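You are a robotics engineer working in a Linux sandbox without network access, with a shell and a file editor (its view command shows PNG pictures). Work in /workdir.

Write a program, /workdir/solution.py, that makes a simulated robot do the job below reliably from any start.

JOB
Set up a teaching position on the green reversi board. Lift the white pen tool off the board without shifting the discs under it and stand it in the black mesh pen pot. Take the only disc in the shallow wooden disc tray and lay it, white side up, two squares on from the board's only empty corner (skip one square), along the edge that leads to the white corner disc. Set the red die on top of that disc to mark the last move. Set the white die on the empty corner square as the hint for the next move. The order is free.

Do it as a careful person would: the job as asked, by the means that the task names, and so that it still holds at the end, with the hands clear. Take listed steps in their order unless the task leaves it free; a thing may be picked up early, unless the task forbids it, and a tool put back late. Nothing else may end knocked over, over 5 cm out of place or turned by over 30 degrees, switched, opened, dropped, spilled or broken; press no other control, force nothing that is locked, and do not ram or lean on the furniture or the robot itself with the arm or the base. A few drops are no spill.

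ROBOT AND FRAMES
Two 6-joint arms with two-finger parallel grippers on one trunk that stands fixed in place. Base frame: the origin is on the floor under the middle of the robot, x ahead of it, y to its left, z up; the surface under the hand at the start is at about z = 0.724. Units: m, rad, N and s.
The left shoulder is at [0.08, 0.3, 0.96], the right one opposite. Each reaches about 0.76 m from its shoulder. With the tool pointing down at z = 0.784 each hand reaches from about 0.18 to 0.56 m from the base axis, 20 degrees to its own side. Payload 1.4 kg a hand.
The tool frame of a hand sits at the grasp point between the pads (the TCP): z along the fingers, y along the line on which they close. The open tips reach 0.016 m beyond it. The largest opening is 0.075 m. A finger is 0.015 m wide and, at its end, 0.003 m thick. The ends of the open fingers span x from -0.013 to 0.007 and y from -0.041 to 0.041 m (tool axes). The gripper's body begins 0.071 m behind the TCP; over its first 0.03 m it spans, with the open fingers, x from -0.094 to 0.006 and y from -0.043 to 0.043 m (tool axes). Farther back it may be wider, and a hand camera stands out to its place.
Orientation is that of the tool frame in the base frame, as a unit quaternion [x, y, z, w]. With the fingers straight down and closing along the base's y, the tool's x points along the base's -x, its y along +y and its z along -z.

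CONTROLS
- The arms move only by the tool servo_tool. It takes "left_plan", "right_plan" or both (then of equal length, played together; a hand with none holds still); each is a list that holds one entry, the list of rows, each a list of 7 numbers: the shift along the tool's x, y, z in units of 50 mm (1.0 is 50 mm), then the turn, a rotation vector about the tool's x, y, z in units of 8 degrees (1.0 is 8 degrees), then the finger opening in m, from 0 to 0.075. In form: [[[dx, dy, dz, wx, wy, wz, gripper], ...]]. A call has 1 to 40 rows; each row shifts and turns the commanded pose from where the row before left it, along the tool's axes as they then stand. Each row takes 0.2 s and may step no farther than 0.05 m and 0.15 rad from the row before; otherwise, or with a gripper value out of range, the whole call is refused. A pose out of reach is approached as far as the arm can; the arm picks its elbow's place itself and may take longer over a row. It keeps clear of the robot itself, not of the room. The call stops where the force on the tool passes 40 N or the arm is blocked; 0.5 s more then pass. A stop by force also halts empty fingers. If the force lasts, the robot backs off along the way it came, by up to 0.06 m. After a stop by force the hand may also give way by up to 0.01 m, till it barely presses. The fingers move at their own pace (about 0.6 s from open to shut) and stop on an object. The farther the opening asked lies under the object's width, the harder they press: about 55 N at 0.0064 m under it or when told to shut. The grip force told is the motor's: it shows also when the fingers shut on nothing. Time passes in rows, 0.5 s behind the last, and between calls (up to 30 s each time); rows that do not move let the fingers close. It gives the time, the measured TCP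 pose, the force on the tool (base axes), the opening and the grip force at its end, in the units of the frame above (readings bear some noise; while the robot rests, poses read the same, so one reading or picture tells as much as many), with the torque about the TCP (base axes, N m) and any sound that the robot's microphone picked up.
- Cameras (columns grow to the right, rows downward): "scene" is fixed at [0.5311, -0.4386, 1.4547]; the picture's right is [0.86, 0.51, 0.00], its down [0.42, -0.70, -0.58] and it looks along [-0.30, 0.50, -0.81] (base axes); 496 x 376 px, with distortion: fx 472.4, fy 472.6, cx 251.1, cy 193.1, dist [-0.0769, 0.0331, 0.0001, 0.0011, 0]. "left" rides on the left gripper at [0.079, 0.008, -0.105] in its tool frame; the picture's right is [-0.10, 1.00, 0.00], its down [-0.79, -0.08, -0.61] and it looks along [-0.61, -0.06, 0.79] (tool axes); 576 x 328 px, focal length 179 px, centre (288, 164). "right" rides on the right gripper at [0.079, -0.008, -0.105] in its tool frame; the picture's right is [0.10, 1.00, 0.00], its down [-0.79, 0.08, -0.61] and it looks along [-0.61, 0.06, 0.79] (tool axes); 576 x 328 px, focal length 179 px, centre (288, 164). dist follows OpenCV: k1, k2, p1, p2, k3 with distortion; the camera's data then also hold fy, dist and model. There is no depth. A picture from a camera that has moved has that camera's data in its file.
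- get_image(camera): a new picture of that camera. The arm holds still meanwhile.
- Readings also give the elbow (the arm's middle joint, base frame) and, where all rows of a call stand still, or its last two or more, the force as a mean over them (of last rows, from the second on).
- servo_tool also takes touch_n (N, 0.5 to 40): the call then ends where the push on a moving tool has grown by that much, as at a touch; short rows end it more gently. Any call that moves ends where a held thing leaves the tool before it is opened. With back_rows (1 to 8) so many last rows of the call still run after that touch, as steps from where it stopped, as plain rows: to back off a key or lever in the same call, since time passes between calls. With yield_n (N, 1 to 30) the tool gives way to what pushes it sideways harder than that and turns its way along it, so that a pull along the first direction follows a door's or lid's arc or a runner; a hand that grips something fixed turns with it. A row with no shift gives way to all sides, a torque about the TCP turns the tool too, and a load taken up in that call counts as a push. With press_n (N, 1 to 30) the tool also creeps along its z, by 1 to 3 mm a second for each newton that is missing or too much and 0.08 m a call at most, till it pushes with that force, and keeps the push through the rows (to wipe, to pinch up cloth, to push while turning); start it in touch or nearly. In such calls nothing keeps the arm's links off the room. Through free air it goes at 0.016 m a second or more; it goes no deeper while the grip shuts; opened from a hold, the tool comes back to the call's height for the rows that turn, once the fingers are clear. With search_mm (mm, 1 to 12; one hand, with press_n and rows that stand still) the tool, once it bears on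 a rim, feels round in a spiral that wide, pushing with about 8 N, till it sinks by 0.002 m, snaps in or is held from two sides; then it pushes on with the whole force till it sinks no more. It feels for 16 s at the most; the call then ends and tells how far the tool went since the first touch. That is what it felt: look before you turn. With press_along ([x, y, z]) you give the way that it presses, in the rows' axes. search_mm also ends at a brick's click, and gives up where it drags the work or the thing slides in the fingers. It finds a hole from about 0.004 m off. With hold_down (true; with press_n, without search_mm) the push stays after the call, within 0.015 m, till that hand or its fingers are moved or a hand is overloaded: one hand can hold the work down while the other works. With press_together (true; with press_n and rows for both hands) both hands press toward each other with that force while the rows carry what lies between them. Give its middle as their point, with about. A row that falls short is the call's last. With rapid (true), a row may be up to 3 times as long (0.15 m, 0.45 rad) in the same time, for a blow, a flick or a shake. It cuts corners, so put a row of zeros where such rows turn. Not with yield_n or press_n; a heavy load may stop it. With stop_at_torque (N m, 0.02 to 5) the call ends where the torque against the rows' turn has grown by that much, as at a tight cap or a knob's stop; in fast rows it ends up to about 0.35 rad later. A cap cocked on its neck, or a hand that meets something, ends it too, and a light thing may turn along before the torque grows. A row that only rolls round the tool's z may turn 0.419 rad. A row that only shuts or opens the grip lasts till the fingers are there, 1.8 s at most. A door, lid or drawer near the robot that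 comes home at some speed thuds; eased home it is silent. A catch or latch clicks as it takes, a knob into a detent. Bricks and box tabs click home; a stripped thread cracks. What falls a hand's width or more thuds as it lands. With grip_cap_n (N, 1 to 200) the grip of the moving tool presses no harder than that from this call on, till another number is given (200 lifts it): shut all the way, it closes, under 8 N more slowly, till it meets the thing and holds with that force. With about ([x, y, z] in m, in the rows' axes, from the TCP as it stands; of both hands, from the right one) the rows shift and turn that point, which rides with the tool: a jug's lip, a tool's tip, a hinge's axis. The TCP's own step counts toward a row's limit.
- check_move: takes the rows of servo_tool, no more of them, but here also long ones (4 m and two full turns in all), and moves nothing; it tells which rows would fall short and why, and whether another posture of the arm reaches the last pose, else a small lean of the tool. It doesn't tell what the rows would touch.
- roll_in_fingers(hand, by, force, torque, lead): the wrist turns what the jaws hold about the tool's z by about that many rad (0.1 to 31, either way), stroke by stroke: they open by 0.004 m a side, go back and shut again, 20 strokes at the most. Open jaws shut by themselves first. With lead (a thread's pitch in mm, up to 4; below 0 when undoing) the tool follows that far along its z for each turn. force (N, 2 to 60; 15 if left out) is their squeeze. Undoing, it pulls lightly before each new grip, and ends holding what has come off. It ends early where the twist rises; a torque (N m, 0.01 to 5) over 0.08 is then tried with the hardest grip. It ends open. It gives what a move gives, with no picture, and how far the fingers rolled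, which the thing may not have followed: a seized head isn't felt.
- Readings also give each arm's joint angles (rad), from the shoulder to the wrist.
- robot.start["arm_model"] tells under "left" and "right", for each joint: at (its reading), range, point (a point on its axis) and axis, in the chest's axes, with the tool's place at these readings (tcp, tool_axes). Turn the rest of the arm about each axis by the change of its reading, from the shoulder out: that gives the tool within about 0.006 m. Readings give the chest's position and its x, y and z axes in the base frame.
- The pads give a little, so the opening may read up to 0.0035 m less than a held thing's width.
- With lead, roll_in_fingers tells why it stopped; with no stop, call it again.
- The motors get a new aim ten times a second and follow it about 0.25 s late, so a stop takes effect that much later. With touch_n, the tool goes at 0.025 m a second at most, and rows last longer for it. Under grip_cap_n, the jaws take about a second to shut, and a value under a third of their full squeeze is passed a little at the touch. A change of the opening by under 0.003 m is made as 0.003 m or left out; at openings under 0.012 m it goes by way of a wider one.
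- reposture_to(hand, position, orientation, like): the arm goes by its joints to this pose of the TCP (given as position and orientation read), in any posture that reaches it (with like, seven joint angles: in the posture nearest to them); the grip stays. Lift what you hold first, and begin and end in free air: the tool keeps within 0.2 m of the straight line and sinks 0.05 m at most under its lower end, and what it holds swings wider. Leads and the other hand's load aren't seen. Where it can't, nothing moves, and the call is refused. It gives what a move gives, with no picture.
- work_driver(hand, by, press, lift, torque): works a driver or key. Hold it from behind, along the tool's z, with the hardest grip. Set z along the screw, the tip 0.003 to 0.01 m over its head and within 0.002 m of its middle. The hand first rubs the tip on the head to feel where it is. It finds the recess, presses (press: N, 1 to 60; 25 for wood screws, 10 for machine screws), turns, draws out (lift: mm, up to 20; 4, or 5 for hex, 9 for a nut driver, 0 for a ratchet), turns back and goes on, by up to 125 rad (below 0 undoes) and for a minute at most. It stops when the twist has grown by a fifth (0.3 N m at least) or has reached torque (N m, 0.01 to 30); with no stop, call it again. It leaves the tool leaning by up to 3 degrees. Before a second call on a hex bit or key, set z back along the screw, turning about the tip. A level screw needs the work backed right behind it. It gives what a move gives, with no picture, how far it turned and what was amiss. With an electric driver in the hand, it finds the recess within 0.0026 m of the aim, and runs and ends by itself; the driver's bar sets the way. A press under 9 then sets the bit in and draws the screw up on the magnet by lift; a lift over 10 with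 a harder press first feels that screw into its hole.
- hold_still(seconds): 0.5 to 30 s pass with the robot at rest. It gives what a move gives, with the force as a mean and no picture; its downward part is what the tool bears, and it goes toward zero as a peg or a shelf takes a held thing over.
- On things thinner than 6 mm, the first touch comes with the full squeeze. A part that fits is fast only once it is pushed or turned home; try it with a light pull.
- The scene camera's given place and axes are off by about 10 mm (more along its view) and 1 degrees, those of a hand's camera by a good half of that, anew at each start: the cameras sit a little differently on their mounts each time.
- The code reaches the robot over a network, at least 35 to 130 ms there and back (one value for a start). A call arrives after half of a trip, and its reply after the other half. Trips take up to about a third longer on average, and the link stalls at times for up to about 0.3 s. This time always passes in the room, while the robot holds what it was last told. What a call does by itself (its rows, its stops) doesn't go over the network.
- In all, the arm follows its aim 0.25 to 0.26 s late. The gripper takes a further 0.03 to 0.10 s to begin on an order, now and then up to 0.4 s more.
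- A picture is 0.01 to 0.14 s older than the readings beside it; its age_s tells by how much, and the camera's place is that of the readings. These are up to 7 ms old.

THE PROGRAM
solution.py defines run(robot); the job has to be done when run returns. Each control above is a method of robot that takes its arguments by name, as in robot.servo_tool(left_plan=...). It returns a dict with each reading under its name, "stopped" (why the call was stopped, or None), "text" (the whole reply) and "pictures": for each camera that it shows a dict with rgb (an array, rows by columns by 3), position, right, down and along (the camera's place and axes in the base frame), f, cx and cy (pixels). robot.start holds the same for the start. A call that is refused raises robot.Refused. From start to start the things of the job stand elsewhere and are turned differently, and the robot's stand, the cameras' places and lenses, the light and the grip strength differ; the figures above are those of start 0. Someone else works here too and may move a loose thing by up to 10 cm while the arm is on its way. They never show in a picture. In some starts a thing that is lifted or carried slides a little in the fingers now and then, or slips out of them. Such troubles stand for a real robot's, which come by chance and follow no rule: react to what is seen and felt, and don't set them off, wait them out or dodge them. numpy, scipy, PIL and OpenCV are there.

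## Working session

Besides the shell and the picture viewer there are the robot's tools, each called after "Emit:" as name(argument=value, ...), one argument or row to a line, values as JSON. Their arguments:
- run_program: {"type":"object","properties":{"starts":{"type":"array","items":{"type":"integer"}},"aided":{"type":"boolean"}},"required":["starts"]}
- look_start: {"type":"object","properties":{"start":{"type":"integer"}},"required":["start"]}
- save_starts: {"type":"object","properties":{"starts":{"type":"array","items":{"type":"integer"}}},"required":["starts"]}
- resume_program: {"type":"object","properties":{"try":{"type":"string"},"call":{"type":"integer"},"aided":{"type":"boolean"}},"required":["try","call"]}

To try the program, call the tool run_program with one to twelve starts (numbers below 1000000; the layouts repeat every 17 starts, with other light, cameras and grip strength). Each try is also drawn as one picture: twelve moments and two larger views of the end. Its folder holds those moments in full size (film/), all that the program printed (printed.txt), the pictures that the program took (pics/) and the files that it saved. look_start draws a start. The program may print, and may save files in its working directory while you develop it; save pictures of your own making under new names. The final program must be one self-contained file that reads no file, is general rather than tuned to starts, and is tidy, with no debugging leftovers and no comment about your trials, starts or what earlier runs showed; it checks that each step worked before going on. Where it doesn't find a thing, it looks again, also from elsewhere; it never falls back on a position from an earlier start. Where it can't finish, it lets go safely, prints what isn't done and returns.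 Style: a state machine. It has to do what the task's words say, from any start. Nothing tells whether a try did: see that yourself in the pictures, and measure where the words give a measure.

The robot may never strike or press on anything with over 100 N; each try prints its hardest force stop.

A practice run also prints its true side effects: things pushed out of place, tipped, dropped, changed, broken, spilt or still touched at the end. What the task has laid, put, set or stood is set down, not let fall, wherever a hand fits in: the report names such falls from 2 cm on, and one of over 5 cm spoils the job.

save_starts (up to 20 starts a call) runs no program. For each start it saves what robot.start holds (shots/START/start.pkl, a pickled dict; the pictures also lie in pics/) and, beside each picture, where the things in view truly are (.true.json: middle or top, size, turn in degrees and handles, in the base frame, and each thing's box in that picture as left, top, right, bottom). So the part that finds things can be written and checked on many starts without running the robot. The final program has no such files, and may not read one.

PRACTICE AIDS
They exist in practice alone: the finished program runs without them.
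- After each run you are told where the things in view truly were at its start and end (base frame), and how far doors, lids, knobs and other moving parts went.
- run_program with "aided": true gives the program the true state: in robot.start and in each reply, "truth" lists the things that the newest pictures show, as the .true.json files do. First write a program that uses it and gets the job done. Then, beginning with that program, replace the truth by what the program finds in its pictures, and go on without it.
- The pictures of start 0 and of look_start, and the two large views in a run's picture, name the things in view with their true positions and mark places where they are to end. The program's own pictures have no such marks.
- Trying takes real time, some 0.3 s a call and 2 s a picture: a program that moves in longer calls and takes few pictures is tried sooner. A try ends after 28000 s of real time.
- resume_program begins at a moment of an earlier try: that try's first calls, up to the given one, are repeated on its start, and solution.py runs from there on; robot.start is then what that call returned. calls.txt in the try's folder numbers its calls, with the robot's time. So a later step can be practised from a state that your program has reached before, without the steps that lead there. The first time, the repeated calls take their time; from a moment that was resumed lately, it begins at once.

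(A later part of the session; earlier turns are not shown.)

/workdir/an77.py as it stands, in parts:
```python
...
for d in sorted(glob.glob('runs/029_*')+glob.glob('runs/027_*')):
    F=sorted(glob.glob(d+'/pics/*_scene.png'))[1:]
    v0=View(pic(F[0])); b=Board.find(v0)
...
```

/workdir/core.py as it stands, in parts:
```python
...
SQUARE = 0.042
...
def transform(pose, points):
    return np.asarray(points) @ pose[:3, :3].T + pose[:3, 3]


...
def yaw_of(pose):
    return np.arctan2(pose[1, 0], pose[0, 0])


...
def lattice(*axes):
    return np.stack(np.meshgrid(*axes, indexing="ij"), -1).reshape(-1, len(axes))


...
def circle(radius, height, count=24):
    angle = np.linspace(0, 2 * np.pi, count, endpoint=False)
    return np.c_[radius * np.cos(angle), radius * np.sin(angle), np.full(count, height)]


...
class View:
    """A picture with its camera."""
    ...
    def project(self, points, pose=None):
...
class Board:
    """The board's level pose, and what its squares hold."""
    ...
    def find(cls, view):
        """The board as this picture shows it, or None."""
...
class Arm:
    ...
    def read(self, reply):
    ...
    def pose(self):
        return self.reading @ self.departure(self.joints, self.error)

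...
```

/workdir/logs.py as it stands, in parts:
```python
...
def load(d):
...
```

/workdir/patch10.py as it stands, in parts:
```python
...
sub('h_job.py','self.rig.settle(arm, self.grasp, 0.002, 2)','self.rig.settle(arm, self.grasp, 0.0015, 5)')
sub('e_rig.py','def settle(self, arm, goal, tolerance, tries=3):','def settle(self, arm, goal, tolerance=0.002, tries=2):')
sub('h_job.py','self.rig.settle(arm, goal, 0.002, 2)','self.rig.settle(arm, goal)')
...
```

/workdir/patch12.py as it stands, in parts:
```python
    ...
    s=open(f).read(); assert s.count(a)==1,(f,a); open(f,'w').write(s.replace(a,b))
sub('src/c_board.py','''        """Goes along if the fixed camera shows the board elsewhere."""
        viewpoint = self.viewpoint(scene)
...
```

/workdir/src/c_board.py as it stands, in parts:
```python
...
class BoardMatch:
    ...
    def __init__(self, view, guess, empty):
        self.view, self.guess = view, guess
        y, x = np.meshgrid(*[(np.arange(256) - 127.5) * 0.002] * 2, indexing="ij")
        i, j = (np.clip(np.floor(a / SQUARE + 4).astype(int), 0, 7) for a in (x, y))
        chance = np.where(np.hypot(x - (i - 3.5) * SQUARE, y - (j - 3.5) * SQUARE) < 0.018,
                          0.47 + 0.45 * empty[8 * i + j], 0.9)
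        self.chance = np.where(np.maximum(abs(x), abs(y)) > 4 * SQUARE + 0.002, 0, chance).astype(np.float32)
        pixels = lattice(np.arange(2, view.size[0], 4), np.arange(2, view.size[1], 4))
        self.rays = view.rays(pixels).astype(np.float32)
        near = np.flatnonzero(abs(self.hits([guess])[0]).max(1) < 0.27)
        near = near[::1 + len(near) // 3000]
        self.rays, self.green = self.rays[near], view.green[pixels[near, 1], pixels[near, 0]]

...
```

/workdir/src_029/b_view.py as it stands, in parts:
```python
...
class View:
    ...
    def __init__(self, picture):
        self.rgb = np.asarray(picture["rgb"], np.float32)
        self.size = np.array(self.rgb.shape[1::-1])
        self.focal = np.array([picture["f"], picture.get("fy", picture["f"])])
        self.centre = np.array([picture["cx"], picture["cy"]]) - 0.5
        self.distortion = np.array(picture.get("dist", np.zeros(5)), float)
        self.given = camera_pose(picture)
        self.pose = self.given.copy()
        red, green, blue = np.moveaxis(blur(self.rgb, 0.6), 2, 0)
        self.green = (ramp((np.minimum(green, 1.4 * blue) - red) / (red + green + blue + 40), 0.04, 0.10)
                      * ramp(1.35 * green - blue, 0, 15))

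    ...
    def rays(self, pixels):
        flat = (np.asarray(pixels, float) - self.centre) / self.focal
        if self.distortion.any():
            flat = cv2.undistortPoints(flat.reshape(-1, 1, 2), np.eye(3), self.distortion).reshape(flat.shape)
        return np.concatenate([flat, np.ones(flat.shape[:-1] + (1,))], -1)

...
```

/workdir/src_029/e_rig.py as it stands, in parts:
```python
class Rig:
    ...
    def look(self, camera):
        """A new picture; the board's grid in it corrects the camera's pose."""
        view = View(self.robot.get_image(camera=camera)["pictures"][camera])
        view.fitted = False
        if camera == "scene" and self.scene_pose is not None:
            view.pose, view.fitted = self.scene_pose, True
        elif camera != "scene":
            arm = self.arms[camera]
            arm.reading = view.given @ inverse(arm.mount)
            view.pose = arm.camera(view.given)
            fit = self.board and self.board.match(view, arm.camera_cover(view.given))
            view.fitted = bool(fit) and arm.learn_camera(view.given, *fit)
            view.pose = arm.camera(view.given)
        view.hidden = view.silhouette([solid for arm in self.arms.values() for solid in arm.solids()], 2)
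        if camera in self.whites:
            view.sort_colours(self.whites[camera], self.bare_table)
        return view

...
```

```bash
cd /workdir; cat src/h_job.py
```

```text
# ---------------------------------------------------------------- the job

class Job:
    """The state machine: each state is a method that returns the next state."""

    def __init__(self, robot):
        self.rig = Rig(robot)
        self.left, self.right = self.rig.arms["left"], self.rig.arms["right"]
        self.tries, self.open_steps = dict.fromkeys(THINGS, 0), list(THINGS)
        self.world = self.name = self.arm = self.grasp = self.in_hand = self.carry_on = None
        self.setbacks, self.snags, self.outlooks = 0, [], itertools.cycle(BOARD_VIEWS)

    def run(self):
        state, remedies = self.find_board, iter([self.recover] * TROUBLES + [self.give_up] * 2)
        while state is not None:
            try:
                state = state()
            except (Trouble, LookupError, TypeError, ValueError, cv2.error) as trouble:  # also from odd pictures
                print(f"Trouble: {trouble}.")
                state = next(remedies, None)
        print("Not done: " + ", ".join(self.open_steps) + "." if self.open_steps else "The position is set up.")

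    # ------------------------------------------------------------ ways

    @property
    def table(self):
        return self.rig.board.table if self.rig.board else TABLE_GUESS

    def holds(self, arm):
        return self.in_hand is not None and arm is self.arm

    def travel(self, arm, goal, least=0.003):
        """Goes to a pose by the lowest way that is well clear, else by the best one with at least that clearance."""
        room, points, options = self.world and self.world.where and self.world.room(None), hand_points(arm.opening), []
        if self.holds(arm):
            points = np.vstack([points, transform(self.in_hand, THINGS[self.name].points)])
        for height in self.table + np.array((0, 0.07, 0.1, 0.14, 0.19, 0.25, 0.3) if room else (0.22, 0.18, 0)):
            rise, descent = arm.climb(arm.pose, height), arm.climb(goal, height)[::-1] or [goal]
            whole = arm.path(rise + descent + [goal], 0.03)
            if whole is None:
                continue
            across = arm.path(rise + descent, 0.03)[len(arm.path(rise[:1], 0.03)) - 1:]
            swept = np.vstack([transform(reading @ arm.departure(joints, arm.error), points)
                               for reading, joints in across])
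            clearance, overhung = (room.clearance(swept).min(), room.overhung(swept)) if room else (1, 0)
            if clearance > 0.016 and not overhung:
                return self.rig.follow(arm, whole)
            if clearance >= least:
                options.append((min(clearance, 0.016) - overhung + 0.001 * height, whole))
        if not options:
            self.snags.append(goal)
            raise Trouble(f"the {arm.name} hand has no clear way")
        return self.rig.follow(arm, best(options)[1])

    def park(self, arm):
        side, (height, pitch) = np.sign(arm.points[0, 1]), (0.3, 0.35) if self.holds(arm) else (0.26, 0.05)
        spot = np.r_[arm.points[0, :2], self.table + height] + 0.22 * heading(0.4 * side)
        if np.linalg.norm(arm.pose[:3, 3] - spot) > 0.05:
            self.travel(arm, frame(tool_axes(0.2 * side, pitch), spot), least=0)

    def park_both(self):
        for arm in sorted((self.right, self.left), key=self.holds):
            self.park(arm)

    def reach(self, arm, goal):
        """Goes to a pose with the other arm out of the way."""
        self.park(self.left if arm is self.right else self.right)
        self.travel(arm, goal)

    def look_at(self, arm, target, turn=0.0, pitch=0.12, roll=0.0, distance=0.24):
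        """A picture of the hand's camera, taken toward a point from the nearest pose within reach."""
        for lean in np.arange(pitch, 0.9, 0.12):
            axes = tool_axes(arm.bearing(target) + turn, lean, roll)
            pose = frame(axes, target + axes[:, 2] * distance / axes[2, 2])
            if arm.ease(pose) > 0.05:
                self.reach(arm, pose)
                break
        return self.rig.look(arm.name)

    def overview(self, name, bearing, distance):
        arm = self.rig.arms[name]
        return self.look_at(arm, np.r_[arm.points[0, :2], self.table] + distance * heading(bearing))

    def look_around(self):
        """Takes pictures from more and more places until all things are found."""
        self.park_both()
        scenes, views, held = self.rig.scene_views(), [], self.name if self.in_hand is not None else None
        outlooks = [outlook for outlook in SURVEY_VIEWS if not self.holds(self.rig.arms[outlook[0]])]
        for count, outlook in enumerate(outlooks, 1):
            views.append(self.overview(*outlook))
            if count >= (3 if self.world.placed else 4) or count == len(outlooks):
                if not any(view.fitted for view in views) and any(map(self.rig.board.follow, scenes)):
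                    raise Trouble("the board has moved")
                self.world.recognise(scenes + views, held)
                if self.world.missing() <= {held}:
                    break

    def lower(self, goal, heights, way=UP, arm=None):
        """Comes down in steps, since each step corrects the one before."""
        arm = arm or self.arm
        for height in heights:
            stop = shifted(goal, height * way)
            self.rig.move(arm, stop, step=0.01)
            if np.linalg.norm((arm.pose - stop)[:3, 3]) > 0.01:
                self.snags.append(goal)
                raise Trouble(f"something is in the {arm.name} hand's way")

    def touch_down(self, goal, heights, way=UP):
        """Comes down until the held thing stands, which is early if it has slid in the fingers."""
        for height in heights:
            stop = shifted(goal, height * way)
            self.rig.move(self.arm, stop, step=0.01)
            if self.arm.pose[2, 3] > stop[2, 3] + 0.005:
                break

    def has_hold(self):
        return -0.008 < self.arm.opening - THINGS[self.name].width < 0.007 and self.arm.grip == 0

    def check_hold(self):
        if not self.has_hold():
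            raise Trouble(f"the {self.name} isn't in the {self.arm.name} hand")

    def let_go(self, spare, rise):
        """Opens the hand and draws it up."""
        arm = self.arm
        self.rig.set_grip(arm, THINGS[self.name].width + spare)
        self.in_hand = None
        self.rig.move(arm, shifted(arm.pose, 0.012 * UP), shifted(arm.pose, rise * UP), step=0.01)

    def aim(self):
        """Corrects the grasp by a close look; False if the thing lies too differently for that."""
        before = self.world.where[self.name]
        now = self.world.look_closer(self.name, self.rig.look(self.arm.name))
        if now is None:
            self.snags.append(self.grasp)
            raise Trouble(f"the {self.name} isn't where it was")
        change = untwist(inverse(before) @ now)
        self.grasp = now @ inverse(before) @ self.grasp
        return np.linalg.norm(change[:3]) < 0.01 and abs(change[5]) < 0.3

    # ------------------------------------------------------------ states

    def find_board(self):
        """Begins afresh, each time with a look from another place."""
        rig, outlook = self.rig, next(self.outlooks)
        rig.forget()
        self.park_both()
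        scene = rig.look("scene")
        view = self.overview(*outlook) if outlook else scene
        rig.board = Board.find(view)
        if rig.board is None:
            raise Trouble("the board isn't in view")
        rig.board.note(view)
        return functools.partial(self.calibrate, scene)

    def calibrate(self, scene):
        """Learns from the board's grid where the hands and cameras truly are."""
        rig, board, pictures = self.rig, self.rig.board, {}
        for arm in (self.right, self.left):
            middle, side = board.pose[:3, 3], np.sign(arm.points[0, 1])
            target = middle - 0.12 * heading(arm.bearing(middle))
            views = [self.look_at(arm, target, side * turn, pitch, roll, distance)
                     for turn, pitch, roll, distance in CALIBRATION_VIEWS]
            fitted = [view for view in views if view.fitted]
            for view in fitted:
                board.note(view)
            bearings = [0.9, 0.5, 0.0, 0.7, 1.1, 0.25]
            while len(fitted) < 3 or not arm.learn_fingertips(views):
                if len(fitted) < 3 or not bearings:
                    raise Trouble(f"the {arm.name} hand's camera can't be calibrated")
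                views.append(self.overview(arm.name, side * bearings.pop(0), 0.42))
            pictures[arm.name] = fitted
        if board.targets() is None:
            raise Trouble("the board's corners aren't clear")
        rig.bare_table = board.table_beside(pictures["left"] + pictures["right"])
        viewpoint = board.viewpoint(scene)
        if viewpoint is not None:
            rig.scene_pose = scene.pose = board.pose @ viewpoint
            pictures["scene"] = [scene]
        rig.whites = {camera: board.white_in(views) for camera, views in pictures.items()}
        self.world = World(board, self.snags)
        return self.survey

    def survey(self):
        """Looks at the whole table and chooses the open step that has been tried least."""
        world = self.world
        self.look_around()
        self.open_steps = [name for name in THINGS if name not in world.placed]
        ready = [name for name in self.open_steps if name in world.where and self.tries[name] < TRIES
                 and {"red die": "disc" in world.placed, "pen": "pot" in world.where}.get(name, True)]
        if not ready:
            return self.finish
        self.name = min(ready, key=lambda name: self.tries[name] // 2)
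        self.tries[self.name] += 1
        return self.approach

    def approach(self):
        """Goes above the thing until a look from there finds it where it is expected."""
        for _ in range(4):
            plan = plan_grasp(self.rig.arms, self.world, self.name)
            if plan is None and self.name != "pen":
                plan = plan_slide(self.rig.arms, self.world, self.name)
            if plan is None:
                raise Trouble(f"the {self.name} is out of reach")
            self.arm, self.grasp, *shift = plan
            self.reach(self.arm, shifted(self.grasp, HOVER * UP))
            self.rig.set_grip(self.arm, THINGS[self.name].width + SPARE)
            if self.aim():
                self.lower(self.grasp, (0.024,))
                if self.aim():
                    return functools.partial(self.slide, *shift) if shift else self.pick
        raise Trouble(f"the {self.name} doesn't stay in its place")

    def slide(self, shift):
        """Draws a thing that leaves the fingers no room into the open, pressing lightly on its top."""
        arm = self.arm
        self.rig.set_grip(arm, 0.0)
        self.lower(self.grasp, (0.011, 0.004, -0.002))
        self.rig.move(arm, shifted(self.grasp, shift - 0.002 * UP), step=0.003)
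        self.rig.move(arm, shifted(self.grasp, shift + HOVER * UP), step=0.008)
        self.rig.set_grip(arm, THINGS[self.name].width + SPARE)
        return self.survey

    def pick(self):
        arm = self.arm
        self.lower(self.grasp, (0.011, 0.004, 0))
        self.rig.settle(arm, self.grasp, 0.0015, 5)
        self.rig.set_grip(arm, 0.0)
        self.check_hold()
        self.in_hand = pinched(arm.pose, self.world.where.pop(self.name), THINGS[self.name])
        self.carry_on, self.setbacks = self.hand_over if self.name == "pen" else self.place, 0
        self.rig.move(arm, shifted(self.grasp, 0.01 * UP), shifted(self.grasp, HOVER * UP), step=0.008)
        self.check_hold()
        return self.carry_on

    def place(self):
        arm, world = self.arm, self.world
        goal = plan_release(arm, world, self.name, self.in_hand)
        self.reach(arm, shifted(goal, HOVER * UP))
        self.check_hold()
        views = [self.rig.look(arm.name)]
        self.lower(goal, (0.018,))
        views.append(self.rig.look(arm.name))
        if not any(view.fitted for view in views) and not self.setbacks:
            raise Trouble("the board isn't where it was")
        self.lower(goal, (0.008,))
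        if self.name == "disc":
            held = arm.pose @ self.in_hand
            quality, seen = world.fit("disc", [self.rig.look(arm.name)], held)
            if quality > 0.8 and apart(seen, held) > 0.0035:
                self.in_hand, goal = inverse(arm.pose) @ seen, shifted(goal, (held - seen)[:3, 3])
                self.lower(goal, (0.008,))
        self.lower(goal, (0.003, -0.0005))
        self.rig.settle(arm, goal)
        self.check_hold()
        world.where[self.name] = world.grounded(self.name, arm.pose @ self.in_hand)
        self.let_go(0.012, HOVER)
        return self.survey

    def hand_over(self):
        """The right hand turns the pen's tail up, and the left hand takes it from above."""
        giver, taker = self.right, self.left
        offer, grasp = plan_hand_over(giver, taker, self.world, self.in_hand)
        self.reach(giver, offer)
        self.rig.settle(giver, offer)
        self.check_hold()
        self.rig.set_grip(taker, PEN_WIDTH + 0.03)
        pen = giver.pose @ self.in_hand
        back = -pen[:3, 0]
        self.travel(taker, shifted(pen @ grasp, 0.06 * back))
        self.lower(pen @ grasp, (0.035, 0.015, 0.005, 0), back, taker)
        self.check_hold()
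        self.rig.set_grip(taker, 0.0)
        if not -0.008 < taker.opening - PEN_WIDTH < 0.007:
            raise Trouble("the left hand missed the pen")
        self.arm, self.in_hand, self.carry_on = taker, pinched(taker.pose, pen, THINGS["pen"]), self.insert
        self.rig.set_grip(giver, PEN_WIDTH + 0.03)
        self.rig.move(giver, giver.pose @ twist([0, 0, -0.06, 0, 0, 0]), step=0.015)
        self.check_hold()
        return self.insert

    def insert(self):
        """Dips the pen's point into the middle of the pot's mouth, then stands it beside the pencil."""
        arm, world = self.arm, self.world
        if "pot" not in world.where:
            raise Trouble("the pot isn't in view")
        pot = world.where["pot"]
        pen = plan_stand(arm, world, self.in_hand, stands_in_pot(world))
        goal, back = pen @ inverse(self.in_hand), -pen[:3, 0]
        at_mouth = transform(pen, [PEN_HALF - POT_HEIGHT, 0, PEN_HEIGHT / 2])
        centred = shifted(goal, (pot[:3, 3] - at_mouth) * [0.8, 0.8, 0])
        self.reach(arm, shifted(centred, 0.13 * back))
        quality, seen = world.fit("pot", self.rig.scene_views() + [self.rig.look(arm.name)], pot)
        if quality < 0.45 or apart(seen, pot) > 0.012:
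            raise Trouble("the pot isn't where it was")
        self.lower(centred, (0.11, 0.095, 0.08), back)
        world.pen_brought_to = pot
        self.lower(goal, (0.065, 0.045, 0.025), back)
        self.touch_down(goal, (0.015, 0.006, -0.002), back)
        self.check_hold()
        self.let_go(0.03, 0.07)
        return self.survey

    def put_back(self):
        """Sets the held thing down where it came from, or else on a free spot."""
        if self.carry_on == self.insert:
            stands = stands_on_table(self.world, self.rig.bare_table)
            self.grasp = plan_stand(self.arm, self.world, self.in_hand, stands) @ inverse(self.in_hand)
        self.reach(self.arm, shifted(self.grasp, HOVER * UP))
        self.touch_down(self.grasp, (0.024, 0.016, 0.008, 0.003, 0))
        self.let_go(0.012, HOVER)
        return self.survey

    def back_off(self):
        """Opens a hand that has missed or lost its thing, and draws empty hands back from the work."""
        if self.in_hand is not None and not self.has_hold():
            self.in_hand = None
        for arm in (self.left, self.right):
            if self.holds(arm):
                continue
            if arm.grip == 0:
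                self.rig.set_grip(arm, min(max(arm.opening, 0.016) + 0.016, WIDE_OPEN))
            back = UP if arm.pose[2, 2] < -0.5 else -arm.pose[:3, 2]
            path = arm.path([shifted(arm.pose, 0.05 * back)], 0.012)
            if path and arm.pose[2, 3] < self.table + 0.25:
                self.rig.follow(arm, path)

    def recover(self):
        self.back_off()
        if self.in_hand is None:
            return self.survey if self.world else self.find_board
        self.setbacks += 1
        if self.setbacks > (5 if self.carry_on == self.insert else 2):  # a pen laid aside is hard to take again
            return self.put_back
        self.look_around()
        return self.carry_on

    def give_up(self):
        self.back_off()
        if self.in_hand is not None:
            self.put_back()
        return self.finish

    def finish(self):
        self.park_both()


def run(robot):
    Job(robot).run()
```

```bash
cd /workdir; ls runs/029_start2006 | head; cat runs/029_start2006/printed.txt | head -30; cat > an79.py <<'EOF'
from logs import *
import json
def pic(f):
    p=json.load(open(f[:-4]+'.json')); p['rgb']=cv2.imread(f)[...,::-1].copy(); return p
d='runs/029_start2006'
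F=sorted(glob.glob(d+'/pics/*_scene.png'))
ims=[]
for f in F[:2]+F[2:14:3]:
    v=View(pic(f)); b=Board.find(v)
    im=cv2.resize(cv2.imread(f),None,fx=1.3,fy=1.3)
    if b is not None:
        print(f[-14:], b.pose[:3,3].round(4), np.degrees(yaw_of(b.pose)).round(2))
        pts=v.project(transform(b.pose,lattice(np.arange(-4,5)*SQUARE,np.arange(-4,5)*SQUARE,[0])))
        for p in pts: cv2.circle(im,tuple(int(a) for a in (p+.5)*1.3),1,(0,0,255),-1)
    else: print(f[-14:],'none')
    ims.append(im)
while len(ims)<6: ims.append(ims[0]*0)
cv2.imwrite('v/m.png',np.vstack([np.hstack(ims[:2]),np.hstack(ims[2:4]),np.hstack(ims[4:6])]))
EOF
python3 an79.py
```

```text
calls.txt
film
film.png
pics
printed.txt
solution.py
Trouble: the red die isn't where it was.
Trouble: something is in the left hand's way.
Trouble: something is in the left hand's way.
Trouble: the board isn't where it was.
Trouble: something is in the left hand's way.
Trouble: the board isn't where it was.
Trouble: something is in the left hand's way.
Trouble: the board isn't where it was.
Trouble: the board isn't where it was.
Trouble: the board isn't where it was.
The position is set up.
/000_scene.png [ 0.5 -0.1  0.8] -0.17
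/004_scene.png [ 0.5 -0.1  0.8] -0.05
/038_scene.png [ 0.5 -0.1  0.7] -0.05
/128_scene.png [ 0.5 -0.1  0.8] -0.21
/211_scene.png [ 0.5 -0.2  0.8] -0.39
/280_scene.png [ 0.5 -0.1  0.7] -0.26
```

View /workdir/v/m.png

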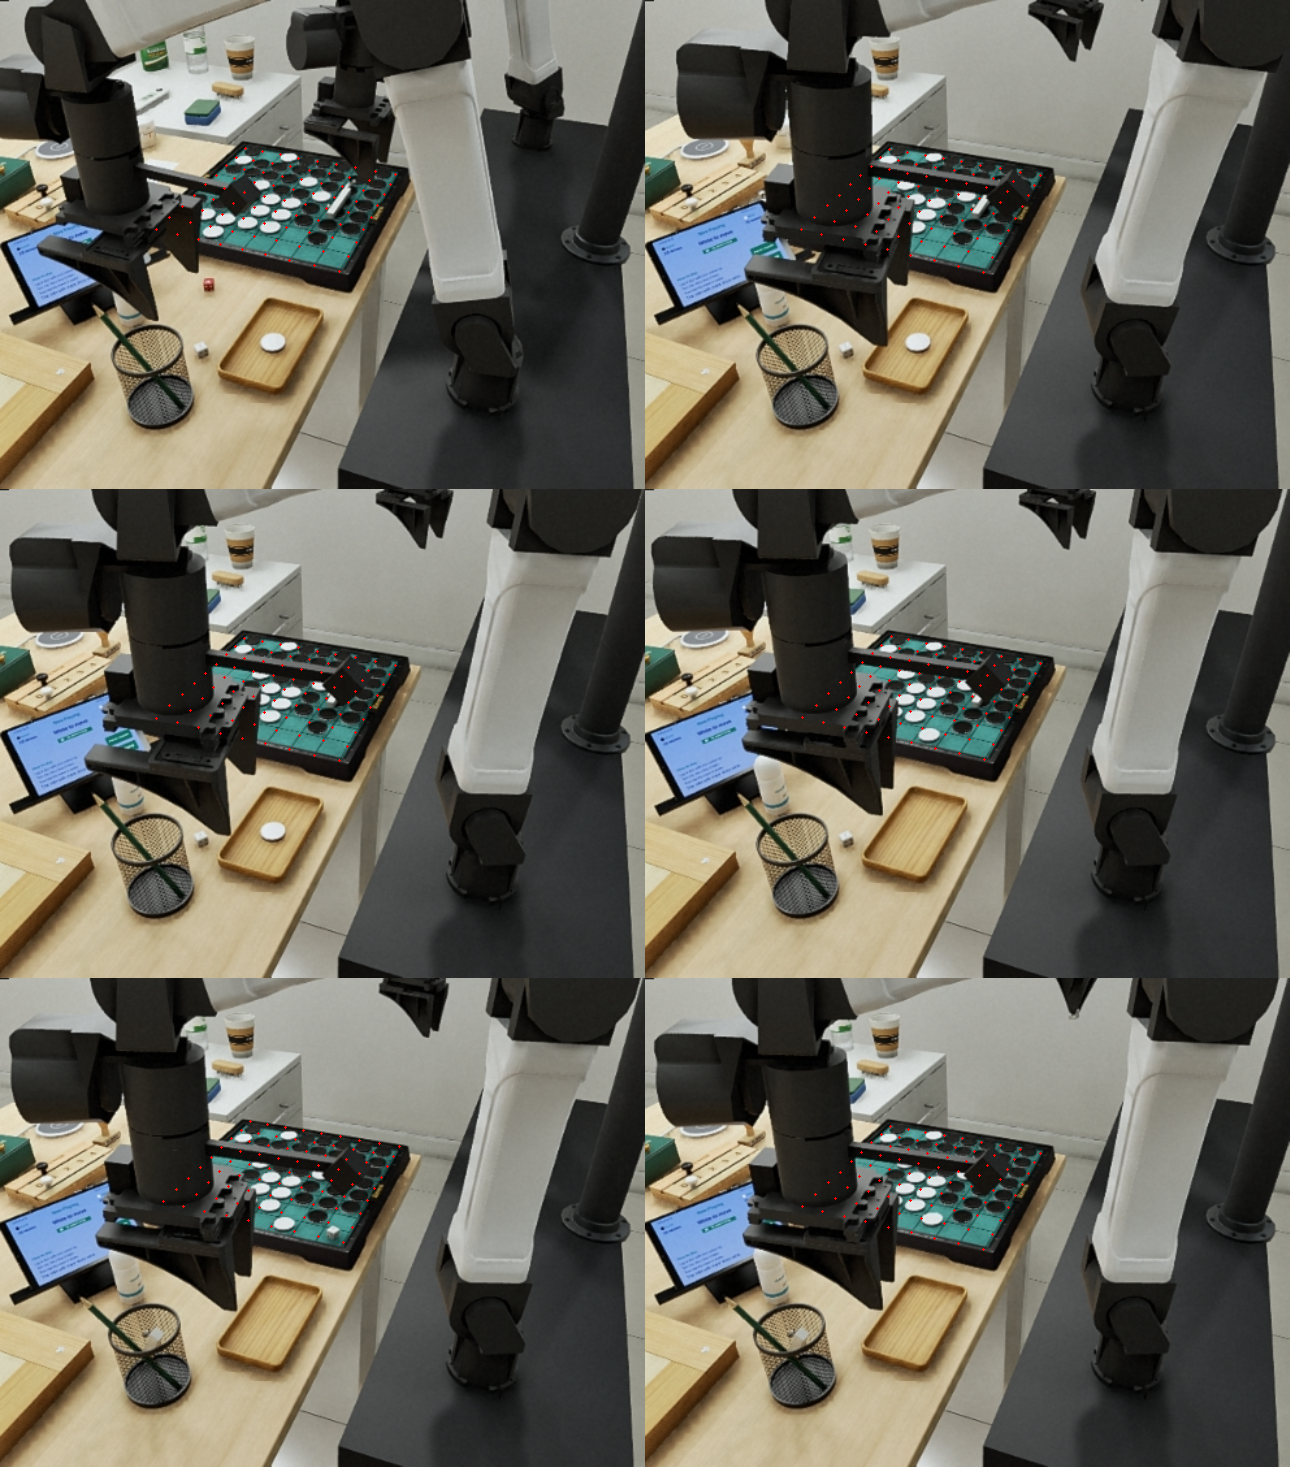

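```bash
cd /workdir; cat logs.py | head -80; cat dev.py | head -60; ls shots | wc -l; ls runs | tail -30; sed -n 1,12p runs/029_start2006/calls.txt; ls runs/029_start2006/pics | head -8; cat runs/029_start2006/pics/004_scene.json
```

```text
from core import *
import pickle,glob,sys,time
np.set_printoptions(precision=1,suppress=True,linewidth=220)
def load(d):
    L=pickle.load(open(d+'/log.pkl','rb')); b=Board(L['board']['pose']); b.__dict__.update(L['board']); V=[]
    for e in L['views']:
        v=View(e['pic']); v.__dict__.update({k:x for k,x in e.items() if k not in('pic','hidden')})
        v.hidden=np.unpackbits(e['hidden']).reshape(v.size[::-1])>0; V.append(v)
    b.votes,b.lights=[np.zeros(64)],[[] for _ in range(64)]
    cal=[v for v in V if v.state=='calibrate'][:13]
    for v in cal[:1]+[v for v in cal[1:] if v.fitted][:8]:
        if v.camera=='scene': v.pose=[u for u in V if u.camera=='scene'][-1].pose
        b.note(v)
    b.__dict__.pop('light',None)
    return V,b,L['arms']
def zoom(v,centre,half,scale,solids=(),lines=(),gamma=0.8,hidden=False):
    c=np.round(v.project(centre)).astype(int); img=v.rgb[...,::-1]
    img=(255*(img/255)**gamma).astype(np.uint8)
    if hidden: img=img.copy(); img[v.hidden,0]=200
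    M=np.float32([[scale,0,(half-c[0])*scale],[0,scale,(half-c[1])*scale]])
    out=cv2.warpAffine(img,M,(int(2*half*scale),)*2,flags=cv2.INTER_CUBIC)
    for s,col in solids:
        p=(v.project(s)-c+half)*scale; h=cv2.convexHull(np.round(p*8).astype(np.int32)); cv2.polylines(out,[h],True,col,1,cv2.LINE_AA,3)
    for s,col in lines:
        p=(v.project(s)-c+half)*scale; cv2.polylines(out,[np.round(p*8).astype(np.int32)],False,col,1,cv2.LINE_AA,3)
    cv2.putText(out,'%d %s'%(v.call,v.camera),(3,14),0,0.5,(0,255,255),1); return out
def sheet(tiles,cols,f='v/m.png'):
    h=max(t.shape[0] for t in tiles); w=max(t.shape[1] for t in tiles); M=np.zeros((-(-len(tiles)//cols)*h,cols*w,3),np.uint8)
    for k,t in enumerate(tiles): M[k//cols*h:k//cols*h+t.shape[0],k%cols*w:k%cols*w+t.shape[1]]=t
    cv2.imwrite(f,M)
def paint(V,b):
    W={c:b.white_in([v for v in V if v.camera==c and v.state=='calibrate' and v.fitted]) for c in('left','right')}
    W['scene']=b.white_in([v for v in V if v.camera=='scene' and v.fitted][:1])
    T=b.table_beside([v for v in V if v.state=='calibrate' and v.fitted and v.camera!='scene'])
    for v in V:
        if v.camera in W: v.sort_colours(W[v.camera],T)
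    return W
RUNS=['runs/009_start%d'%s for s in (1,3,7,10,14)]+sorted(glob.glob('runs/011_start*'))

def load_any(d):
    L=pickle.load(open(d+'/log.pkl','rb')); b=Board(L['board']['pose']); b.__dict__.update(L['board']); V=[]
    for e in L['views']:
        v=View(e['pic']); v.__dict__.update({k:x for k,x in e.items() if k not in('pic','hidden')})
        v.hidden=np.unpackbits(e['hidden']).reshape(v.size[::-1])>0; V.append(v)
    return V,b,L['arms']

# ================= development wrapper =================
import pickle, time, sys, traceback
np.set_printoptions(precision=1, suppress=True, linewidth=220)
class Dev:
    def __init__(s): s.truth={}; s.views=[]; s.job=None; s.state=''; s.calls=0; s.dice=None; s.Bt=None; s.t=0; s.events=[]; s.first={}; s.last={}
    def note(s, reply):
        T=reply.get('truth')
        if not T: return
        s.raw=T; s.fresh=set()
        for t in T:
            if t['name']=='board square a eight': s.Bt=frame(np.eye(3),np.array(t['top'])+[3.5*SQUARE,-3.5*SQUARE,0])
        if s.Bt is None: return
        for t in T:
            if t['name']=='reversi disc':
                c=np.array(t['centre'])-s.Bt[:3,3]; d=np.linalg.norm(Board.CELLS+[0,0,0.003]-c,axis=1); k=int(d.argmin())
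                if d[k]<0.02 and k not in [6, 7, 15, 22, 23, 31, 39, 48, 51, 52, 55, 59, 60, 62]: s.first.setdefault(k,c); s.last[k]=c
        dice=[t for t in T if t['name']=='dice']
        def put(n,t): s.truth[n]=t; s.fresh.add(n)
        if s.dice is None and len(dice)==2: s.dice=True; put('red die',dice[0]); put('white die',dice[1])
        elif len(dice)==2: put('red die',dice[0]); put('white die',dice[1])
        elif len(dice)==1 and s.dice:
            d=[np.linalg.norm(np.subtract(s.truth[n]['centre'],dice[0]['centre'])) for n in ('red die','white die')]
            n=('red die','white die')[int(np.argmin(d))]
            if min(d)>0.003 and s.job.name in ('red die','white die'): n=s.job.name
            put(n,dice[0])
        for t in T:
            n={'pen tool':'pen','pen pot':'pot','disc tray':'tray','hand gel cap':'gel','pencil':'pencil'}.get(t['name'])
            if n and 'centre' in t: put(n,t)
            if t['name']=='reversi disc':
                c=np.array(t['centre'])-s.Bt[:3,3]
                d=np.linalg.norm(Board.CELLS+[0,0,0.003]-c,axis=1); k=int(d.argmin())
                if k in [6, 7, 15, 22, 23, 31, 39, 48, 51, 52, 55, 59, 60, 62] or d[k]>0.012 or abs(c[2]-0.003)>0.002: put('disc',t)
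    def W(s):
        return s.job.rig.board.pose@inverse(s.Bt)
    def poses(s):
        out={}
        if s.Bt is None or not s.job.rig.board: return out
        for n,t in s.truth.items():
            z=t['foot_top_z'][0] if n!='gel' else 0.724
            out[n]=s.W()@upright([*t['centre'][:2],z],np.radians(t['yaw']) if n!='gel' else 0)
        return out
    def centres(s):
        return {n:transform(s.W(),t['centre']) for n,t in s.truth.items()} if s.Bt is not None and s.job.rig.board else {}
DEV=Dev()
class Proxy:
    def __init__(s,r): s.r=r; s.start=r.start; s.Refused=r.Refused
    def servo_tool(s,**k):
        r=s.r.servo_tool(**k); DEV.calls+=1; DEV.t=r['time']; DEV.reply=r
        extra=[l for l in r['text'].split('\n') if not l.startswith(('left_','right_','chest','time','left joints','right joints'))]
        if extra: print('   [%d] text'%DEV.calls,extra)
        return r
    def get_image(s,**k):
        r=s.r.get_image(**k); DEV.calls+=1; DEV.note(r); DEV.pic=r['pictures'][k['camera']]; return r
_look=Rig.look
def look(self,camera):
    v=_look(self,camera); j=DEV.job
    DEV.views.append(dict(call=DEV.calls,camera=camera,pic=DEV.pic,pose=v.pose,fitted=v.fitted,hidden=np.packbits(v.hidden),state=DEV.state,name=j.name,
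        arm=j.arm and j.arm.name,in_hand=j.in_hand,tools={h:(a.pose,a.opening) for h,a in self.arms.items()},truth=DEV.poses(),centres=DEV.centres(),raw=dict(DEV.truth),fresh=set(getattr(DEV,'fresh',()))))
    msg='   [%d] look %s fit %s'%(DEV.calls,camera,v.fitted)
17
026_start1034
026_start1039
027_start1040
027_start1041
027_start1042
027_start1043
027_start1044
027_start1045
027_start1046
027_start1047
027_start1048
027_start1049
027_start1050
027_start1051
028_start1052
028_start1053
028_start1054
028_start1055
029_start2001
029_start2002
029_start2003
029_start2004
029_start2005
029_start2006
029_start2007
029_start2008
029_start2009
029_start2010
029_start2011
029_start2012
1 4.8 s servo_tool
2 7.0 s servo_tool
3 7.0 s get_image
4 10.1 s servo_tool
5 10.2 s get_image
6 14.6 s servo_tool
7 14.7 s get_image
8 21.0 s servo_tool
9 21.0 s get_image
10 27.4 s servo_tool
11 27.5 s get_image
12 34.0 s servo_tool
000_left.json
000_left.png
000_right.json
000_right.png
000_scene.json
000_scene.png
004_scene.json
004_scene.png
{"position": [0.0611, 0.7077, 1.3074], "right": [-0.9367, -0.3502, 0.0], "down": [-0.2039, 0.5453, -0.8131], "along": [0.2847, -0.7616, -0.5822], "f": 450.4, "cx": 251.1, "cy": 193.1, "fy": 450.6, "dist": [-0.0769, 0.0331, 0.0001, 0.0011, 0], "model": "radial", "age_s": 0.066}
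```

```bash
cd /workdir; cat > patch13.py <<'EOF'
def sub(f,a,b):
    s=open('src/'+f).read(); assert s.count(a)==1,(f,a,s.count(a)); open('src/'+f,'w').write(s.replace(a,b))
sub('b_view.py','''        self.pose = self.given.copy()
''','''        self.pose = self.given.copy()
        self.fitted, self.hidden = False, np.zeros(self.size[::-1], bool)  # tied to the board; behind the arms
''')
sub('e_rig.py','''        view.fitted = False
''','')
sub('c_board.py','''        self.rays = view.rays(pixels).astype(np.float32)
''','''        pixels = pixels[~view.hidden[pixels[:, 1], pixels[:, 0]]]
        self.rays = view.rays(pixels).astype(np.float32)
''')
EOF
cp -r src src_p12; python3 patch13.py && ./build.sh dev "" && echo ok
```

```text
ok
```

Emit:
run_program(
  starts=[2006],
  aided=true,
)

```text
start 2006: the program ran to its end; ended at 475 s after 240 calls; force stops 0; side effects: none; picture: runs/030_start2006/film.png
truly, at the start (base frame, m): pen tool middle [0.369, -0.161, 0.76], turned -90.0 degrees; pen pot top [0.43, 0.34, 0.728], turned -90.0 degrees; reversi disc middle [0.34, 0.2, 0.733], turned -90.0 degrees; board square a six top [0.407, 0.007, 0.748], turned -90.0 degrees; dice middle [0.487, 0.119, 0.732], turned -64.0 degrees; dice middle [0.426, 0.247, 0.732], turned -36.0 degrees; board square a eight top [0.323, 0.007, 0.748], turned -90.0 degrees; pencil middle [0.447, 0.34, 0.801], turned -90.0 degrees; reversi disc middle [0.322, -0.079, 0.751], turned 78.0 degrees; pen pot middle [0.43, 0.34, 0.773], turned -90.0 degrees; reversi disc middle [0.365, -0.033, 0.751], turned 179.0 degrees; reversi disc middle [0.363, -0.077, 0.751], turned -70.0 degrees; reversi disc middle [0.321, -0.118, 0.751], turned -171.0 degrees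; reversi disc middle [0.364, -0.12, 0.751], turned 41.0 degrees; reversi disc middle [0.407, -0.076, 0.751], turned 142.0 degrees; reversi disc middle [0.324, -0.16, 0.751], turned -60.0 degrees
truly, at the end (base frame, m): pen tool middle [0.432, 0.341, 0.788], turned -24.0 degrees; reversi disc middle [0.407, 0.011, 0.751], turned -150.0 degrees; board square a six top [0.406, 0.014, 0.748], turned -91.0 degrees; dice middle [0.407, 0.012, 0.762], turned -128.0 degrees; dice middle [0.321, 0.005, 0.756], turned -136.0 degrees; board square a eight top [0.322, 0.015, 0.748], turned -91.0 degrees; pencil middle [0.446, 0.349, 0.802], turned -91.0 degrees; reversi disc middle [0.322, -0.283, 0.751], turned 87.0 degrees; reversi disc middle [0.363, -0.284, 0.751], turned -78.0 degrees; pen pot middle [0.43, 0.34, 0.773], turned -90.0 degrees; reversi disc middle [0.406, -0.282, 0.751], turned -115.0 degrees; reversi disc middle [0.321, -0.238, 0.751], turned 50.0 degrees; reversi disc middle [0.362, -0.242, 0.751], turned 13.0 degrees; reversi disc middle [0.447, -0.283, 0.751], turned -152.0 degrees; reversi disc middle [0.404, -0.24, 0.751], turned -98.0 degrees; disc tray middle [0.34, 0.2, 0.733], turned -90.0 degrees
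Trouble: the right hand's camera can't be calibrated.
Trouble: stopped in row 16 (left hand): the held thing left the tool; the commanded pose is now the measured one.
Trouble: stopped in row 1 (right hand): the held thing left the tool; the commanded pose is now the measured one.
The position is set up.

discs 32 largest shift 4.2 mm
```

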